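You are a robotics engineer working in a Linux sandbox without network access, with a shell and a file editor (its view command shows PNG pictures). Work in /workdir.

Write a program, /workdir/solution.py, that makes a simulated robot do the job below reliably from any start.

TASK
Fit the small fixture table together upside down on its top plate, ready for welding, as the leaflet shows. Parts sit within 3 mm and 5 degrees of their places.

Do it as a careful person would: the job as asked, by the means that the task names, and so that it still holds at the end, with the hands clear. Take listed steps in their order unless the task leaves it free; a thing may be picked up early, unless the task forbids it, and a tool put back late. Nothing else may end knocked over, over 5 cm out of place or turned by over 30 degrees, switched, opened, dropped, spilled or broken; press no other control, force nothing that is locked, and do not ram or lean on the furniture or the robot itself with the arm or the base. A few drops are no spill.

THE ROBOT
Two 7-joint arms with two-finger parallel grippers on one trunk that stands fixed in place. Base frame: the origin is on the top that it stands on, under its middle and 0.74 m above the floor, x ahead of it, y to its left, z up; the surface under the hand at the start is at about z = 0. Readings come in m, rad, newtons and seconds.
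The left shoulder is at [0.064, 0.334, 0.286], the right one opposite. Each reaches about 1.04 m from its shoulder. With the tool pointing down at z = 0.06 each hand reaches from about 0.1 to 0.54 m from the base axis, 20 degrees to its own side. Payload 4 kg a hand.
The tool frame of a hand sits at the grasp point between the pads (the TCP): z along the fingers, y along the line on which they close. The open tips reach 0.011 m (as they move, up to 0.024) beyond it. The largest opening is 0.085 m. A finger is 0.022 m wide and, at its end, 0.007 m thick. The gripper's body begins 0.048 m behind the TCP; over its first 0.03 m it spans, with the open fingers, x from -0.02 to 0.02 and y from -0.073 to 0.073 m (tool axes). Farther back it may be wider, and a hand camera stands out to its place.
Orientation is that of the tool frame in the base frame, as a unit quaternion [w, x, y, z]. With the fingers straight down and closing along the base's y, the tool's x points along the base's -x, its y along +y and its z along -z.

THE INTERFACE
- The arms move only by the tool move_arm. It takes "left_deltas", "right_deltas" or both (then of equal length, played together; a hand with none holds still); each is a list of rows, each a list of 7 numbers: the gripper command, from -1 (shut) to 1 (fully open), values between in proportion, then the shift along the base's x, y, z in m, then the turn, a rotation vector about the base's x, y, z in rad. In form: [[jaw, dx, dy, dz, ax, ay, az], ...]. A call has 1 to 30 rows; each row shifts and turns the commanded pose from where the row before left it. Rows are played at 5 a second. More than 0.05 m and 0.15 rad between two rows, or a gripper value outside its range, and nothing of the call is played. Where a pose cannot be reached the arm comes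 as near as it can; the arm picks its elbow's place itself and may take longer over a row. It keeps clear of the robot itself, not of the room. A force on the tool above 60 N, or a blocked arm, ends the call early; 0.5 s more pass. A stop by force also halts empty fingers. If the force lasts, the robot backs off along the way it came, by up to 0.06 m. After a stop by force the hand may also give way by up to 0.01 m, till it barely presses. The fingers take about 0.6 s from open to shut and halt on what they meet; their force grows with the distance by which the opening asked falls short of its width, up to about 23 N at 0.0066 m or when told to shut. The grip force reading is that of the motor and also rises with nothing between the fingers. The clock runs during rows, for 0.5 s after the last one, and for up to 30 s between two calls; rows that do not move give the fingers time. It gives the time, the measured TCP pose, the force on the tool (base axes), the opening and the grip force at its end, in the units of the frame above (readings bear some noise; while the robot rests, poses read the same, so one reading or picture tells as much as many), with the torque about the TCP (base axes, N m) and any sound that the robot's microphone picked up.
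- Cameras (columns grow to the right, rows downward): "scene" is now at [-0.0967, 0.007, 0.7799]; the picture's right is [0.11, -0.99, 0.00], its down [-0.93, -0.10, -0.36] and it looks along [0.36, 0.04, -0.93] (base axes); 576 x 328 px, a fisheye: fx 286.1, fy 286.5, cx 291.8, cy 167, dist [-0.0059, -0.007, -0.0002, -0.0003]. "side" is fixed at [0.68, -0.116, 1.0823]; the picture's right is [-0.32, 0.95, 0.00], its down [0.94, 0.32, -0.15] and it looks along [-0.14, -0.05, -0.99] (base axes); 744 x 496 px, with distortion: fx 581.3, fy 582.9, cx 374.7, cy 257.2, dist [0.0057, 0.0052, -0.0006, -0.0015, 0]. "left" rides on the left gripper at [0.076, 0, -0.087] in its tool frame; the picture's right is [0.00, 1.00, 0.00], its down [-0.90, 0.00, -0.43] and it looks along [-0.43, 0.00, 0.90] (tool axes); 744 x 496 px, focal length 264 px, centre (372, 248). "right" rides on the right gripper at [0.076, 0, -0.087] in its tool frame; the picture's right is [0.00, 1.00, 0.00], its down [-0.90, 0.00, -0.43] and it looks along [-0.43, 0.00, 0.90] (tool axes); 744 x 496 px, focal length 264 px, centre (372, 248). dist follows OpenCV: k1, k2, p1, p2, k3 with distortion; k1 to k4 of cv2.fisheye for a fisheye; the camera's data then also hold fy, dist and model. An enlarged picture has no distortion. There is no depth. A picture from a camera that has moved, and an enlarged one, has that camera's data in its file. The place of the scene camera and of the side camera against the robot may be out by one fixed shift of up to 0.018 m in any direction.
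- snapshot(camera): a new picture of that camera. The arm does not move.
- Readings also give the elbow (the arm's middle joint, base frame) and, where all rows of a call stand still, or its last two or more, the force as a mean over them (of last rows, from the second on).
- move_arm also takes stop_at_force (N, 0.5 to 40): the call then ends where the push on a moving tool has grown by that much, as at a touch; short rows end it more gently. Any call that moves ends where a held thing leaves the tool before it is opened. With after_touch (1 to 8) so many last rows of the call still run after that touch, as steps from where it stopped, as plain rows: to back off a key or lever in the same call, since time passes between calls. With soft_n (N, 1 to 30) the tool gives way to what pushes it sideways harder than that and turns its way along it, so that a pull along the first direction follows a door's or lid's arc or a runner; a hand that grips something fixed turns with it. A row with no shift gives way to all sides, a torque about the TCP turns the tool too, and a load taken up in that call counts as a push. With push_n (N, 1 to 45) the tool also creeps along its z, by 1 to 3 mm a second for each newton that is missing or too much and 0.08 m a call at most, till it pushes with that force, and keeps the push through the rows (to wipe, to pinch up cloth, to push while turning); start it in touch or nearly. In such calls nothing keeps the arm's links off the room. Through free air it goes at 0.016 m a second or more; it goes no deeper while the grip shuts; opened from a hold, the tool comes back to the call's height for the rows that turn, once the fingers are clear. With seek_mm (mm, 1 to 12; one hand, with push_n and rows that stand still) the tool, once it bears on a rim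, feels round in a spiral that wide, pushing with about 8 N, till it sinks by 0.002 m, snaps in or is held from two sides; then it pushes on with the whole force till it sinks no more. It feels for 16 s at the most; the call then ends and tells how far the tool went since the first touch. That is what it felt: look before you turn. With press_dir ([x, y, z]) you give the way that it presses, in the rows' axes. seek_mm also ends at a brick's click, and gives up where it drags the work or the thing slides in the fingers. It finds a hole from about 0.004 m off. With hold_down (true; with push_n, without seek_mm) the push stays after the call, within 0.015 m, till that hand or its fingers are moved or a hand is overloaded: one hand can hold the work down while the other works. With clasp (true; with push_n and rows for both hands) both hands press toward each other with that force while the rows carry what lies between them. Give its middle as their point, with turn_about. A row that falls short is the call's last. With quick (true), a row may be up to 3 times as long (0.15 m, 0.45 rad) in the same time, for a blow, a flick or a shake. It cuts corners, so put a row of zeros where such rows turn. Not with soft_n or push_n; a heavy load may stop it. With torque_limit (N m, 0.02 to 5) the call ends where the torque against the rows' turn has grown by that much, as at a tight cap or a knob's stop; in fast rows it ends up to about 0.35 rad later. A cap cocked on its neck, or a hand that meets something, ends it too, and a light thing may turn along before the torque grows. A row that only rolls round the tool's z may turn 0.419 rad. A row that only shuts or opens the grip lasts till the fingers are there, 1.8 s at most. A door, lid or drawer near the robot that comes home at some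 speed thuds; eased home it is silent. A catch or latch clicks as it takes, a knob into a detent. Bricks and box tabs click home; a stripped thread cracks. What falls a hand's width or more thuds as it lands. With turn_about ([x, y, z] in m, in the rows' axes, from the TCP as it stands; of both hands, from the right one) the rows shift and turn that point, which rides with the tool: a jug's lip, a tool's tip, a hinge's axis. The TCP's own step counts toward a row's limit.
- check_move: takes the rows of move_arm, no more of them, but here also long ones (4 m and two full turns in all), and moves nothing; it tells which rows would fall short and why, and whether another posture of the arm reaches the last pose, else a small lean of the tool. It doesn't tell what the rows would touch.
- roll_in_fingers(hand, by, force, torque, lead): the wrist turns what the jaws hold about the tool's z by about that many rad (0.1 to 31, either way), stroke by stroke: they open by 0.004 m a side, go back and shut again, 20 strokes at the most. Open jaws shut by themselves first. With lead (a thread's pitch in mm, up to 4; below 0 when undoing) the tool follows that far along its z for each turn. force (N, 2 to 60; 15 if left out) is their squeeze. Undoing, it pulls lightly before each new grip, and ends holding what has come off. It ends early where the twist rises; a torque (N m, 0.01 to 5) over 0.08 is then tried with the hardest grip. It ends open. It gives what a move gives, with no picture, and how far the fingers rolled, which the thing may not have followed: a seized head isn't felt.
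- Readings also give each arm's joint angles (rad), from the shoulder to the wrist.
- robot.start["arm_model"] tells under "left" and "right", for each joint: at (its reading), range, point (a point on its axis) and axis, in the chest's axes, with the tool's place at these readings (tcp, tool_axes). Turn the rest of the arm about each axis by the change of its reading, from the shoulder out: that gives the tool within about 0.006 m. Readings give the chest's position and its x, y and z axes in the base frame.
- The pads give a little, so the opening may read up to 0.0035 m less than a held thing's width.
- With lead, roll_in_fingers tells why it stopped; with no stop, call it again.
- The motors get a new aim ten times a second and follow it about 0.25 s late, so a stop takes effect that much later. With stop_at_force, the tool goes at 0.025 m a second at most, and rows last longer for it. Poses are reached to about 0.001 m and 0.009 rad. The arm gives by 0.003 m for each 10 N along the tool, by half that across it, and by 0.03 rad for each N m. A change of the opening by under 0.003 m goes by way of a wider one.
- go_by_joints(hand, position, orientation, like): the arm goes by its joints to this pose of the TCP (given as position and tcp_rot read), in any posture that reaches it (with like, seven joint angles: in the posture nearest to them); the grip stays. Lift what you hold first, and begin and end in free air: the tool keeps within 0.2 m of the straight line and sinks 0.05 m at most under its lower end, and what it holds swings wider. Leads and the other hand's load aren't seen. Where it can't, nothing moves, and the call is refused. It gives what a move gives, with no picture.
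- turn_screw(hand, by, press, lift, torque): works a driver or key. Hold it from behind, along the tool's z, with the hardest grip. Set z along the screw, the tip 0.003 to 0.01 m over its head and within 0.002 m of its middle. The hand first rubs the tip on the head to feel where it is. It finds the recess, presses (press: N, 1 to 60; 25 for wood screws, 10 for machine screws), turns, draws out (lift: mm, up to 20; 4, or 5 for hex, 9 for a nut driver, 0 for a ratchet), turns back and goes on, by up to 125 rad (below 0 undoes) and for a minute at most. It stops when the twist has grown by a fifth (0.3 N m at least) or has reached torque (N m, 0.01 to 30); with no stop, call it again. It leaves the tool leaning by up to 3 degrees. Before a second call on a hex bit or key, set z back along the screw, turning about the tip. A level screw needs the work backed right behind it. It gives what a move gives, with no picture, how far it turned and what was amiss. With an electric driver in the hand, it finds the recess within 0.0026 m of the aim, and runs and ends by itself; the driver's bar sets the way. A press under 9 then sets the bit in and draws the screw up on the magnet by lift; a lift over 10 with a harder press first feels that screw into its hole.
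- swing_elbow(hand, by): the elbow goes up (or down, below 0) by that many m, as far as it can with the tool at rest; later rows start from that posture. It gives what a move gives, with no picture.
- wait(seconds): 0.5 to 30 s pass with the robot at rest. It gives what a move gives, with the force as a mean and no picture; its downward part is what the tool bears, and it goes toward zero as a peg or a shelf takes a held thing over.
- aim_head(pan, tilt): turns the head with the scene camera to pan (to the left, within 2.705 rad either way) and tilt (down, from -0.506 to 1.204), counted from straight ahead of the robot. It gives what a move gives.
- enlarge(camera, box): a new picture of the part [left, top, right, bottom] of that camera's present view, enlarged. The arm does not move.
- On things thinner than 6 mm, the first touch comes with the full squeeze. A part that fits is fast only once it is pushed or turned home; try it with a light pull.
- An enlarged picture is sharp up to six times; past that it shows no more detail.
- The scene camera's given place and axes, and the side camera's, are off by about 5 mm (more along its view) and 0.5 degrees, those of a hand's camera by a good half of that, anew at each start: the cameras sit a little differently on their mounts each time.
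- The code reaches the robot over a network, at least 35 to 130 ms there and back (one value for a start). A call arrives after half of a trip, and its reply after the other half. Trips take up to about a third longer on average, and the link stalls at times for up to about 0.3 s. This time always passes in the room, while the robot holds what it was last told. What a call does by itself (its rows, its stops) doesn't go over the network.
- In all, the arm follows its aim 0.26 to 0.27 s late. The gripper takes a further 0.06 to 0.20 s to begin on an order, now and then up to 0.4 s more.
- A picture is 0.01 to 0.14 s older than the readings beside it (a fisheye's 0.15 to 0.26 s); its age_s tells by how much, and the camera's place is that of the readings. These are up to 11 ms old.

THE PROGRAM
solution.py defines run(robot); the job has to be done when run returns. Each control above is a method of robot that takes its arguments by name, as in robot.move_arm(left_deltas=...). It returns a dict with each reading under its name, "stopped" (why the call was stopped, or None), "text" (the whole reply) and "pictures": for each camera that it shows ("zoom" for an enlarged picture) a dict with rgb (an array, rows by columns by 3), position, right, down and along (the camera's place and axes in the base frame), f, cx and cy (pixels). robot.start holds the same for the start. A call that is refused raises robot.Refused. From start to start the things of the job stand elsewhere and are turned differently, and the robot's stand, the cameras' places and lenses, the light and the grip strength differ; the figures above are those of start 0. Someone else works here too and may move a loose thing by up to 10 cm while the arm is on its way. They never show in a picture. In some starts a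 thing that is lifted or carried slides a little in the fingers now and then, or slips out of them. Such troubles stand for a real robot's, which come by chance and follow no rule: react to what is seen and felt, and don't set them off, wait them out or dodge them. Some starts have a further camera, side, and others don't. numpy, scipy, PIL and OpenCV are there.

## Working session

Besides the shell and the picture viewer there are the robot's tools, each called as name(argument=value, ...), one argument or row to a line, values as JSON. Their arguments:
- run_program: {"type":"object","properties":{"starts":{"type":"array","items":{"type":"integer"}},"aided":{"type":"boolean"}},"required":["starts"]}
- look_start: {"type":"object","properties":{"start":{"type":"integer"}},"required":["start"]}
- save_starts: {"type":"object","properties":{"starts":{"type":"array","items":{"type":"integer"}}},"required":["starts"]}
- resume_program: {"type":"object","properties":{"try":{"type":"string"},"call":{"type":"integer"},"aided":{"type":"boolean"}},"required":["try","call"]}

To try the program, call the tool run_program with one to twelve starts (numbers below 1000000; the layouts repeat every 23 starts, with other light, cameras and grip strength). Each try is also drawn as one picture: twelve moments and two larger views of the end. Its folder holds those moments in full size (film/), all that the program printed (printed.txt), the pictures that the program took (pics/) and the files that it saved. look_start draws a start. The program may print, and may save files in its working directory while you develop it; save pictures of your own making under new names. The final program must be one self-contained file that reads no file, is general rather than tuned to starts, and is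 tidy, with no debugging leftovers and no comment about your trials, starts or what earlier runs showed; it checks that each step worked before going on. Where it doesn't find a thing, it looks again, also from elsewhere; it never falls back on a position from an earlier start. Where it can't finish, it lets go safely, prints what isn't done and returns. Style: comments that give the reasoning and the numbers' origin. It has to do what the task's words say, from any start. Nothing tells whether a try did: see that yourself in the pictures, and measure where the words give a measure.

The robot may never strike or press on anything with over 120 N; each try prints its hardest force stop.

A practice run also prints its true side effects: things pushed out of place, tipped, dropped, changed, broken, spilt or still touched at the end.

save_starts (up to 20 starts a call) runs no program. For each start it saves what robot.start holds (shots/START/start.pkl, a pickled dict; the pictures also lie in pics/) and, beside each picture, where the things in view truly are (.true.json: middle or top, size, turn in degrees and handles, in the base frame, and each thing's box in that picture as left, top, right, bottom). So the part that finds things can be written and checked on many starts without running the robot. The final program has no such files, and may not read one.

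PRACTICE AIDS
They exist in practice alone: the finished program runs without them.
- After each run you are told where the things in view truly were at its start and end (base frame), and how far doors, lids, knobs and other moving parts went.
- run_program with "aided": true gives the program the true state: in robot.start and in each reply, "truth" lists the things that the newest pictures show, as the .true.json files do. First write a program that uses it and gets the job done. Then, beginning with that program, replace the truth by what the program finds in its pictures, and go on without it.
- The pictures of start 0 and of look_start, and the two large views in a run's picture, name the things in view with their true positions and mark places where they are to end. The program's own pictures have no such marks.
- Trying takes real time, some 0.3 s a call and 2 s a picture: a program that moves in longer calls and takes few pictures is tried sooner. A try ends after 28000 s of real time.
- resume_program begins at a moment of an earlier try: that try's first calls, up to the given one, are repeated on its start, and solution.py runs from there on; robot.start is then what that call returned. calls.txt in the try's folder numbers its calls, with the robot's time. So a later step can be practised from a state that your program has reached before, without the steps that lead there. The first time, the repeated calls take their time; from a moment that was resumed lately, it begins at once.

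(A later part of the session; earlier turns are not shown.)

run_program(
  starts=[0,1,2,5,6,8,9,10,11,12],
  aided=true,
)

```text
start 0: the program ran to its end; ended at 944 s after 566 calls; force stops 0; side effects: none; picture: runs/020_start0/film.png
truly, at the start (base frame, m): long rib middle [0.702, -0.454, 0.024], turned -135.0 degrees; short rib middle [0.249, -0.058, 0.024], turned -135.0 degrees; long rib middle [0.67, -0.422, 0.024], turned -135.0 degrees; short rib middle [0.217, -0.026, 0.024], turned -135.0 degrees; long rib middle [0.638, -0.39, 0.024], turned -135.0 degrees; short rib middle [0.186, 0.005, 0.024], turned -135.0 degrees; long rib middle [0.606, -0.359, 0.024], turned -135.0 degrees; short rib middle [0.154, 0.037, 0.024], turned -135.0 degrees; red leg frame middle [0.559, -0.111, 0.058], turned 121.0 degrees; red leg frame middle [0.299, 0.136, 0.058], turned 120.0 degrees; leaflet middle [0.294, -0.53, 0.133], turned 123.0 degrees; slotted top plate middle [0.414, -0.223, 0.003], turned 135.0 degrees
truly, at the end (base frame, m): long rib middle [0.349, -0.288, 0.021], turned 135.0 degrees; short rib middle [0.485, -0.294, 0.021], turned -135.0 degrees; long rib middle [0.479, -0.158, 0.021], turned -45.0 degrees; short rib middle [0.342, -0.151, 0.021], turned -135.0 degrees; long rib middle [0.374, -0.263, 0.021], turned 135.0 degrees; short rib middle [0.511, -0.32, 0.021], turned -135.0 degrees; long rib middle [0.454, -0.183, 0.021], turned 135.0 degrees; short rib middle [0.317, -0.126, 0.021], turned -135.0 degrees; red leg frame middle [0.497, -0.306, 0.063], turned -135.0 degrees; red leg frame middle [0.329, -0.139, 0.063], turned 45.0 degrees; slotted top plate middle [0.414, -0.223, 0.003], turned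 135.0 degrees; leaflet middle [0.294, -0.53, 0.133], turned 123.0 degrees
All ten parts are seen at their places.

start 1: the program ran to its end; ended at 607 s after 432 calls; force stops 0; side effects: none; picture: runs/020_start1/film.png
truly, at the start (base frame, m): long rib middle [0.817, 0.175, 0.024], turned -90.0 degrees; short rib middle [0.217, 0.135, 0.024], turned -90.0 degrees; long rib middle [0.772, 0.175, 0.024], turned -90.0 degrees; short rib middle [0.172, 0.135, 0.024], turned -90.0 degrees; long rib middle [0.728, 0.175, 0.024], turned -90.0 degrees; short rib middle [0.127, 0.135, 0.024], turned -90.0 degrees; long rib middle [0.683, 0.175, 0.024], turned -90.0 degrees; short rib middle [0.083, 0.135, 0.024], turned -90.0 degrees; red leg frame middle [0.545, 0.317, 0.058], turned 167.0 degrees; red leg frame middle [0.238, 0.312, 0.058], turned -15.0 degrees; leaflet middle [0.536, -0.139, 0.133], turned -176.0 degrees; slotted top plate middle [0.45, 0.135, 0.003], turned -180.0 degrees
truly, at the end (base frame, m): long rib middle [0.45, 0.043, 0.021], turned 0.0 degrees; short rib middle [0.551, 0.135, 0.021], turned -90.0 degrees; long rib middle [0.45, 0.227, 0.021], turned 180.0 degrees; short rib middle [0.349, 0.135, 0.021], turned -90.0 degrees; long rib middle [0.45, 0.078, 0.021], turned 0.0 degrees; short rib middle [0.587, 0.135, 0.021], turned -90.0 degrees; long rib middle [0.45, 0.191, 0.021], turned 0.0 degrees; short rib middle [0.313, 0.135, 0.021], turned -90.0 degrees; red leg frame middle [0.57, 0.134, 0.063], turned 90.0 degrees; red leg frame middle [0.331, 0.135, 0.063], turned -90.0 degrees; slotted top plate middle [0.45, 0.135, 0.003], turned -180.0 degrees; leaflet middle [0.536, -0.139, 0.133],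 turned -176.0 degrees
All ten parts are seen at their places.

start 2: the program ran to its end; ended at 702 s after 444 calls; force stops 0; side effects: none; picture: runs/020_start2/film.png
truly, at the start (base frame, m): long rib middle [0.817, 0.175, 0.024], turned -90.0 degrees; short rib middle [0.217, 0.135, 0.024], turned -90.0 degrees; long rib middle [0.772, 0.175, 0.024], turned -90.0 degrees; short rib middle [0.172, 0.135, 0.024], turned -90.0 degrees; long rib middle [0.727, 0.175, 0.024], turned -90.0 degrees; short rib middle [0.127, 0.135, 0.024], turned -90.0 degrees; long rib middle [0.682, 0.175, 0.024], turned -90.0 degrees; short rib middle [0.082, 0.135, 0.024], turned -90.0 degrees; red leg frame middle [0.527, 0.341, 0.058], turned 163.0 degrees; red leg frame middle [0.233, 0.323, 0.058], turned 161.0 degrees; leaflet middle [0.381, -0.136, 0.133], turned 170.0 degrees; slotted top plate middle [0.45, 0.135, 0.003], turned -180.0 degrees
truly, at the end (base frame, m): long rib middle [0.45, 0.227, 0.021], turned 0.0 degrees; short rib middle [0.349, 0.135, 0.021], turned -90.0 degrees; long rib middle [0.45, 0.043, 0.021], turned 0.0 degrees; short rib middle [0.551, 0.135, 0.021], turned -90.0 degrees; long rib middle [0.45, 0.191, 0.021], turned 0.0 degrees; short rib middle [0.313, 0.135, 0.021], turned -90.0 degrees; long rib middle [0.45, 0.078, 0.021], turned 0.0 degrees; short rib middle [0.587, 0.135, 0.021], turned -90.0 degrees; red leg frame middle [0.331, 0.134, 0.063], turned 90.0 degrees; red leg frame middle [0.57, 0.134, 0.063], turned 90.0 degrees; slotted top plate middle [0.45, 0.135, 0.003], turned -180.0 degrees; leaflet middle [0.381, -0.136, 0.133], turned 170.0 degrees
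All ten parts are seen at their places.

start 5: the program ran to its end; ended at 543 s after 375 calls; force stops 0; side effects: none; picture: runs/020_start5/film.png
truly, at the start (base frame, m): long rib middle [0.817, 0.175, 0.024], turned -90.0 degrees; short rib middle [0.217, 0.135, 0.024], turned -90.0 degrees; long rib middle [0.772, 0.175, 0.024], turned -90.0 degrees; short rib middle [0.172, 0.135, 0.024], turned -90.0 degrees; long rib middle [0.727, 0.175, 0.024], turned -90.0 degrees; short rib middle [0.127, 0.135, 0.024], turned -90.0 degrees; long rib middle [0.682, 0.175, 0.024], turned -90.0 degrees; short rib middle [0.082, 0.135, 0.024], turned -90.0 degrees; red leg frame middle [0.556, 0.289, 0.058], turned -12.0 degrees; red leg frame middle [0.311, 0.312, 0.058], turned -29.0 degrees; leaflet middle [0.526, -0.116, 0.133], turned -173.0 degrees; slotted top plate middle [0.45, 0.135, 0.003], turned -180.0 degrees
truly, at the end (base frame, m): long rib middle [0.45, 0.227, 0.021], turned -180.0 degrees; short rib middle [0.349, 0.135, 0.021], turned -90.0 degrees; long rib middle [0.45, 0.043, 0.021], turned 0.0 degrees; short rib middle [0.551, 0.135, 0.021], turned -90.0 degrees; long rib middle [0.45, 0.191, 0.021], turned 0.0 degrees; short rib middle [0.313, 0.135, 0.021], turned -90.0 degrees; long rib middle [0.45, 0.078, 0.021], turned 0.0 degrees; short rib middle [0.587, 0.135, 0.021], turned -90.0 degrees; red leg frame middle [0.332, 0.134, 0.063], turned -90.0 degrees; red leg frame middle [0.57, 0.135, 0.063], turned -90.0 degrees; slotted top plate middle [0.45, 0.135, 0.003], turned -180.0 degrees; leaflet middle [0.526, -0.116, 0.133], turned -173.0 degrees
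All ten parts are seen at their places.

start 6: the program ran to its end; ended at 409 s after 259 calls; force stops 0; side effects: none; picture: runs/020_start6/film.png
truly, at the start (base frame, m): long rib middle [0.817, 0.175, 0.024], turned -90.0 degrees; short rib middle [0.217, 0.135, 0.024], turned -90.0 degrees; long rib middle [0.772, 0.175, 0.024], turned -90.0 degrees; short rib middle [0.172, 0.135, 0.024], turned -90.0 degrees; long rib middle [0.727, 0.175, 0.024], turned -90.0 degrees; short rib middle [0.127, 0.135, 0.024], turned -90.0 degrees; long rib middle [0.682, 0.175, 0.024], turned -90.0 degrees; short rib middle [0.082, 0.135, 0.024], turned -90.0 degrees; red leg frame middle [0.538, 0.317, 0.058], turned 158.0 degrees; red leg frame middle [0.276, 0.301, 0.058], turned -164.0 degrees; leaflet middle [0.492, -0.154, 0.133], turned -171.0 degrees; slotted top plate middle [0.45, 0.135, 0.003], turned -180.0 degrees
truly, at the end (base frame, m): long rib middle [0.45, 0.227, 0.021], turned -180.0 degrees; short rib middle [0.349, 0.135, 0.021], turned -90.0 degrees; long rib middle [0.45, 0.043, 0.021], turned 0.0 degrees; short rib middle [0.552, 0.135, 0.021], turned -90.0 degrees; long rib middle [0.45, 0.192, 0.021], turned 0.0 degrees; short rib middle [0.313, 0.135, 0.021], turned -90.0 degrees; long rib middle [0.45, 0.079, 0.021], turned 0.0 degrees; short rib middle [0.587, 0.135, 0.021], turned -90.0 degrees; red leg frame middle [0.331, 0.135, 0.063], turned 90.0 degrees; red leg frame middle [0.57, 0.134, 0.063], turned 90.0 degrees; slotted top plate middle [0.45, 0.135, 0.003], turned -180.0 degrees; leaflet middle [0.492, -0.154, 0.133], turned -171.0 degrees
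All ten parts are seen at their places.

start 8: the program ran to its end; ended at 437 s after 263 calls; force stops 0; side effects: none; picture: runs/020_start8/film.png
truly, at the start (base frame, m): long rib middle [0.817, 0.175, 0.024], turned -90.0 degrees; short rib middle [0.217, 0.135, 0.024], turned -90.0 degrees; long rib middle [0.772, 0.175, 0.024], turned -90.0 degrees; short rib middle [0.172, 0.135, 0.024], turned -90.0 degrees; long rib middle [0.727, 0.175, 0.024], turned -90.0 degrees; short rib middle [0.127, 0.135, 0.024], turned -90.0 degrees; long rib middle [0.682, 0.175, 0.024], turned -90.0 degrees; short rib middle [0.082, 0.135, 0.024], turned -90.0 degrees; red leg frame middle [0.47, 0.356, 0.058], turned 178.0 degrees; red leg frame middle [0.361, 0.29, 0.058], turned -172.0 degrees; leaflet middle [0.367, -0.143, 0.133], turned 168.0 degrees; slotted top plate middle [0.45, 0.135, 0.003], turned -180.0 degrees
truly, at the end (base frame, m): long rib middle [0.45, 0.227, 0.021], turned -180.0 degrees; short rib middle [0.349, 0.135, 0.021], turned -90.0 degrees; long rib middle [0.45, 0.043, 0.021], turned 0.0 degrees; short rib middle [0.552, 0.135, 0.021], turned 90.0 degrees; long rib middle [0.45, 0.191, 0.021], turned 0.0 degrees; short rib middle [0.313, 0.135, 0.021], turned -90.0 degrees; long rib middle [0.45, 0.078, 0.021], turned 0.0 degrees; short rib middle [0.587, 0.135, 0.021], turned 90.0 degrees; red leg frame middle [0.57, 0.135, 0.063], turned 90.0 degrees; red leg frame middle [0.331, 0.134, 0.063], turned 90.0 degrees; slotted top plate middle [0.45, 0.135, 0.003], turned -180.0 degrees; leaflet middle [0.367, -0.143, 0.133], turned 168.0 degrees
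All ten parts are seen at their places.

start 9: the program ran to its end; ended at 310 s after 162 calls; force stops 0; side effects: none; picture: runs/020_start9/film.png
truly, at the start (base frame, m): long rib middle [0.817, 0.175, 0.024], turned -90.0 degrees; short rib middle [0.217, 0.135, 0.024], turned -90.0 degrees; long rib middle [0.772, 0.175, 0.024], turned -90.0 degrees; short rib middle [0.172, 0.135, 0.024], turned -90.0 degrees; long rib middle [0.727, 0.175, 0.024], turned -90.0 degrees; short rib middle [0.127, 0.135, 0.024], turned -90.0 degrees; long rib middle [0.682, 0.175, 0.024], turned -90.0 degrees; short rib middle [0.082, 0.135, 0.024], turned -90.0 degrees; red leg frame middle [0.55, 0.298, 0.058], turned 171.0 degrees; red leg frame middle [0.24, 0.33, 0.058], turned 169.0 degrees; leaflet middle [0.546, -0.158, 0.133], turned -174.0 degrees; slotted top plate middle [0.45, 0.135, 0.003], turned -180.0 degrees
truly, at the end (base frame, m): long rib middle [0.45, 0.227, 0.021], turned 180.0 degrees; short rib middle [0.217, 0.135, 0.024], turned -90.0 degrees; long rib middle [0.45, 0.079, 0.021], turned 0.0 degrees; short rib middle [0.172, 0.135, 0.024], turned -90.0 degrees; long rib middle [0.442, -0.02, 0.002], turned 180.0 degrees; short rib middle [0.127, 0.135, 0.024], turned -90.0 degrees; long rib middle [0.45, 0.192, 0.021], turned 0.0 degrees; short rib middle [0.082, 0.135, 0.024], turned -90.0 degrees; red leg frame middle [0.549, 0.344, 0.058], turned 180.0 degrees; red leg frame middle [0.24, 0.33, 0.058], turned 169.0 degrees; slotted top plate middle [0.45, 0.135, 0.003], turned 180.0 degrees; leaflet middle [0.546, -0.158, 0.133], turned -174.0 degrees
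Not done: no long rib can be gripped. Not fitted: long rib, short rib, short rib, short rib, short rib, leg frame, leg frame.

start 10: the program ran to its end; ended at 534 s after 342 calls; force stops 0; side effects: none; picture: runs/020_start10/film.png
truly, at the start (base frame, m): long rib middle [0.817, 0.175, 0.024], turned -90.0 degrees; short rib middle [0.217, 0.135, 0.024], turned -90.0 degrees; long rib middle [0.772, 0.175, 0.024], turned -90.0 degrees; short rib middle [0.172, 0.135, 0.024], turned -90.0 degrees; long rib middle [0.728, 0.175, 0.024], turned -90.0 degrees; short rib middle [0.127, 0.135, 0.024], turned -90.0 degrees; long rib middle [0.683, 0.175, 0.024], turned -90.0 degrees; short rib middle [0.083, 0.135, 0.024], turned -90.0 degrees; red leg frame middle [0.547, 0.32, 0.058], turned 162.0 degrees; red leg frame middle [0.284, 0.344, 0.058], turned -178.0 degrees; leaflet middle [0.357, -0.174, 0.133], turned 169.0 degrees; slotted top plate middle [0.45, 0.135, 0.003], turned -180.0 degrees
truly, at the end (base frame, m): long rib middle [0.45, 0.043, 0.021], turned 0.0 degrees; short rib middle [0.552, 0.135, 0.021], turned -90.0 degrees; long rib middle [0.45, 0.227, 0.021], turned 180.0 degrees; short rib middle [0.349, 0.135, 0.021], turned -90.0 degrees; long rib middle [0.45, 0.078, 0.021], turned 0.0 degrees; short rib middle [0.263, 0.133, 0.002], turned -90.0 degrees; long rib middle [0.45, 0.191, 0.021], turned 0.0 degrees; short rib middle [0.587, 0.135, 0.021], turned -90.0 degrees; red leg frame middle [0.547, 0.32, 0.058], turned 162.0 degrees; red leg frame middle [0.284, 0.344, 0.058], turned -178.0 degrees; slotted top plate middle [0.45, 0.135, 0.003], turned 180.0 degrees; leaflet middle [0.357, -0.174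, 0.133], turned 169.0 degrees
Not done: no short rib can be gripped. Not fitted: short rib, leg frame, leg frame.

start 11: the program ran to its end; ended at 826 s after 535 calls; force stops 0; side effects: none; picture: runs/020_start11/film.png
truly, at the start (base frame, m): long rib middle [0.817, 0.175, 0.024], turned -90.0 degrees; short rib middle [0.217, 0.135, 0.024], turned -90.0 degrees; long rib middle [0.772, 0.175, 0.024], turned -90.0 degrees; short rib middle [0.172, 0.135, 0.024], turned -90.0 degrees; long rib middle [0.727, 0.175, 0.024], turned -90.0 degrees; short rib middle [0.127, 0.135, 0.024], turned -90.0 degrees; long rib middle [0.682, 0.175, 0.024], turned -90.0 degrees; short rib middle [0.082, 0.135, 0.024], turned -90.0 degrees; red leg frame middle [0.642, 0.19, 0.058], turned 89.0 degrees; red leg frame middle [0.239, 0.303, 0.058], turned 13.0 degrees; leaflet middle [0.565, -0.142, 0.133], turned -174.0 degrees; slotted top plate middle [0.45, 0.135, 0.003], turned -180.0 degrees
truly, at the end (base frame, m): long rib middle [0.45, 0.227, 0.021], turned 180.0 degrees; short rib middle [0.348, 0.135, 0.021], turned -90.0 degrees; long rib middle [0.45, 0.043, 0.021], turned 0.0 degrees; short rib middle [0.552, 0.135, 0.021], turned -90.0 degrees; long rib middle [0.45, 0.078, 0.021], turned 0.0 degrees; short rib middle [0.313, 0.135, 0.021], turned -90.0 degrees; long rib middle [0.45, 0.191, 0.021], turned -180.0 degrees; short rib middle [0.587, 0.135, 0.021], turned -90.0 degrees; red leg frame middle [0.331, 0.134, 0.063], turned 90.0 degrees; red leg frame middle [0.57, 0.135, 0.063], turned -90.0 degrees; slotted top plate middle [0.45, 0.135, 0.003], turned 180.0 degrees; leaflet middle [0.565, -0.142, 0.133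], turned -174.0 degrees
All ten parts are seen at their places.

start 12: the program ran to its end; ended at 439 s after 287 calls; force stops 0; side effects: none; picture: runs/020_start12/film.png
truly, at the start (base frame, m): long rib middle [0.817, 0.175, 0.024], turned -90.0 degrees; short rib middle [0.217, 0.135, 0.024], turned -90.0 degrees; long rib middle [0.772, 0.175, 0.024], turned -90.0 degrees; short rib middle [0.172, 0.135, 0.024], turned -90.0 degrees; long rib middle [0.727, 0.175, 0.024], turned -90.0 degrees; short rib middle [0.127, 0.135, 0.024], turned -90.0 degrees; long rib middle [0.682, 0.175, 0.024], turned -90.0 degrees; short rib middle [0.082, 0.135, 0.024], turned -90.0 degrees; red leg frame middle [0.495, 0.28, 0.058], turned 180.0 degrees; red leg frame middle [0.251, 0.341, 0.058], turned -178.0 degrees; leaflet middle [0.559, -0.145, 0.133], turned 163.0 degrees; slotted top plate middle [0.45, 0.135, 0.003], turned -180.0 degrees
truly, at the end (base frame, m): long rib middle [0.45, 0.227, 0.021], turned 180.0 degrees; short rib middle [0.349, 0.135, 0.021], turned -90.0 degrees; long rib middle [0.45, 0.043, 0.021], turned 0.0 degrees; short rib middle [0.552, 0.135, 0.021], turned -90.0 degrees; long rib middle [0.45, 0.192, 0.021], turned 0.0 degrees; short rib middle [0.313, 0.135, 0.021], turned -90.0 degrees; long rib middle [0.45, 0.079, 0.021], turned 0.0 degrees; short rib middle [0.587, 0.135, 0.021], turned -90.0 degrees; red leg frame middle [0.332, 0.134, 0.063], turned 90.0 degrees; red leg frame middle [0.57, 0.136, 0.063], turned 90.0 degrees; slotted top plate middle [0.45, 0.135, 0.003], turned -180.0 degrees; leaflet middle [0.559, -0.145, 0.133], turned 163.0 degrees
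All ten parts are seen at their places.
```

```bash
cd /workdir && wc -l dev/s/*.py && python dev/brief.py 020 | head -150
```

```text
  240 dev/s/10_geom.py
  230 dev/s/20_vision.py
  205 dev/s/30_arm.py
  315 dev/s/40_plan.py
  596 dev/s/50_job.py
  101 dev/s/90_dev.py
 1687 total
020_start0 noview#16 | 0#25 aside | 0#36 w2 | 1#61 w2 | 2#86 !!advance Dropped() [([0.702, -0.454, 0.024], -135.0, 0), ([0.494, -0.142, 0.006], 135.0, #97 LOST#98 fallenT | 2#107 aside | 2#119 aside | 2#134 anew !!advance Dropped() [([0.702, -0.454, 0.024], -135.0, 0), ([0.479, -0.176, 0.007], 135.0, #158 LOST#159 fallenT | 2#168 DRAG#174 | 2#180 aside | 2#195 anew w1 doubt doubt LOST#240 fallenF fallenF fallenF fallenF fallenT | 0#316 anew w1 | 3#354 !!advance Dropped() [([0.702, -0.454, 0.024], -135.0, 0), ([0.479, -0.158, 0.021], -45.0, #362 LOST#363 fallenT | 3#373 w5 | 4#400 w0 | 5#422 !!advance Dropped() [([0.486, -0.294, 0.021], -135.0, 0), ([0.22, -0.027, 0.029], -137.0, #430 LOST#431 fallenT | 5#441 anew w0 | 6#474 w0 | 7#496 w0 | 8#518 w1 | 9#542 w0 END t943.9 cpu132
020_start1 | 0#30 w2 | 1#54 w2 | 2#79 w9F anew w9F w9F w9F anew w9F w9F w8 | 3#219 w0 | 4#242 caught w9 | 5#276 caught w9 | 6#310 w0 | 7#332 w0 | 8#355 w0 | 9#377 w13F anew w0 END t606.7 cpu35
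020_start2 | 0#28 w0 | 1#50 !!advance Dropped() [([0.817, 0.175, 0.024], -90.0, 0), ([0.772, 0.175, 0.024], -90.0, 0),#58 LOST#59 fallenT | 1#68 !!advance Dropped() [([0.817, 0.175, 0.024], -90.0, 0), ([0.772, 0.175, 0.024], -90.0, 0),#81 LOST#82 JOINTS#88 fallenT | 1#94 anew w2 | 2#134 w0 | 3#156 !!advance Dropped() [([0.761, 0.179, 0.02], -101.0, 90), ([0.45, 0.043, 0.021], 0.0, 0), (#164 LOST#165 fallenT | 3#174 anew w0 | 4#213 caught w9 | 5#247 !!advance Dropped() [([0.349, 0.135, 0.021], -90.0, 0), ([0.305, 0.135, 0.039], -91.0, 0),#255 LOST#256 fallenT | 5#267 JOINTS#270 anew w7 | 6#310 caught w9 | 7#345 w2 | 8#369 w0 | 9#391 w9F anew w2 END t701.9 cpu68
020_start5 | 0#28 aside | 0#39 aside | 0#50 w0 | 1#72 w9F anew w2 | 2#123 w1 | 3#146 w0 | 4#168 w0 | 5#190 w0 | 6#212 w1 | 7#237 w9F anew w0 | 8#286 w9F anew w9F w1 | 9#352 w0 END t543.3 cpu37
020_start6 | 0#28 w0 | 1#50 w1 | 2#73 w1 | 3#96 w1 | 4#119 w0 | 5#141 w4 | 6#168 w0 | 7#191 w0 | 8#214 w0 | 9#236 w0 END t408.8 cpu36
020_start8 | 0#28 aside | 0#39 w0 | 1#62 w0 | 2#84 w0 | 3#107 w0 | 4#129 w0 | 5#151 w0 | 6#173 w0 | 7#195 w0 | 8#218 w0 | 9#240 w0 END t437.1 cpu35
020_start9 | 0#30 aside | 0#41 !!advance Dropped() [([0.817, 0.175, 0.024], -90.0, 0), ([0.772, 0.175, 0.024], -90.0, 0),#49 LOST#50 fallenT | 0#59 w0 | 1#81 !!advance Dropped() [([0.817, 0.175, 0.024], -90.0, 0), ([0.772, 0.175, 0.024], -90.0, 0),#89 LOST#90 fallenT | 1#99 aside | 1#114 w2 | 2#138 w0 | 3#161 !!advance GiveUp('no long rib can be gripped') []#161 !!assemble GiveUp('no long rib can be gripped') #161 END t310.4 cpu42
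020_start10 | 0#30 caught w13 | 1#69 caught w13 | 2#109 w1 | 3#132 w0 | 4#155 w0 | 5#177 w2 | 6#202 !!advance Dropped() [([0.552, 0.135, 0.021], -90.0, 0), ([0.349, 0.135, 0.021], -90.0, 0),#210 LOST#211 fallenT | 6#220 DRAG#226 | 6#232 | 6#238 DRAG#244 | 6#250 aside !!advance Dropped() [([0.552, 0.135, 0.021], -90.0, 0), ([0.349, 0.135, 0.021], -90.0, 0),#263 LOST#264 fallenT | 6#274 w9F anew w9F w2 | 7#341 !!advance GiveUp('no short rib can be gripped') []#341 !!assemble GiveUp('no short rib can be gripped') #341 END t534.1 cpu49
020_start11 JOINTS#9 | 0#30 aside | 0#41 !!advance Dropped() [([0.817, 0.175, 0.024], -90.0, 0), ([0.772, 0.175, 0.024], -90.0, 0),#49 LOST#50 fallenT | 0#59 aside | 0#74 w0 | 1#97 aside | 1#112 !!advance Dropped() [([0.817, 0.175, 0.024], -90.0, 0), ([0.772, 0.175, 0.024], -90.0, 0),#128 LOST#129 fallenT | 1#138 DRAG#144 | 1#150 BLOCKED#160 | 1#160 aside | 1#175 anew w2 | 2#216 w1 | 3#239 w0 | 4#261 w0 | 5#283 w9F anew w5 | 6#337 w0 | 7#360 w9F anew w13F w9F w9F anew w13F w1 | 8#489 w0 | 9#512 w0 END t825.8 cpu58
020_start12 | 0#28 aside | 0#39 w2 | 1#63 w1 | 2#87 w0 | 3#109 w0 | 4#131 w0 | 5#153 w0 | 6#175 w0 | 7#198 w0 | 8#221 w18 | 9#264 w0 END t439.0 cpu33
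```

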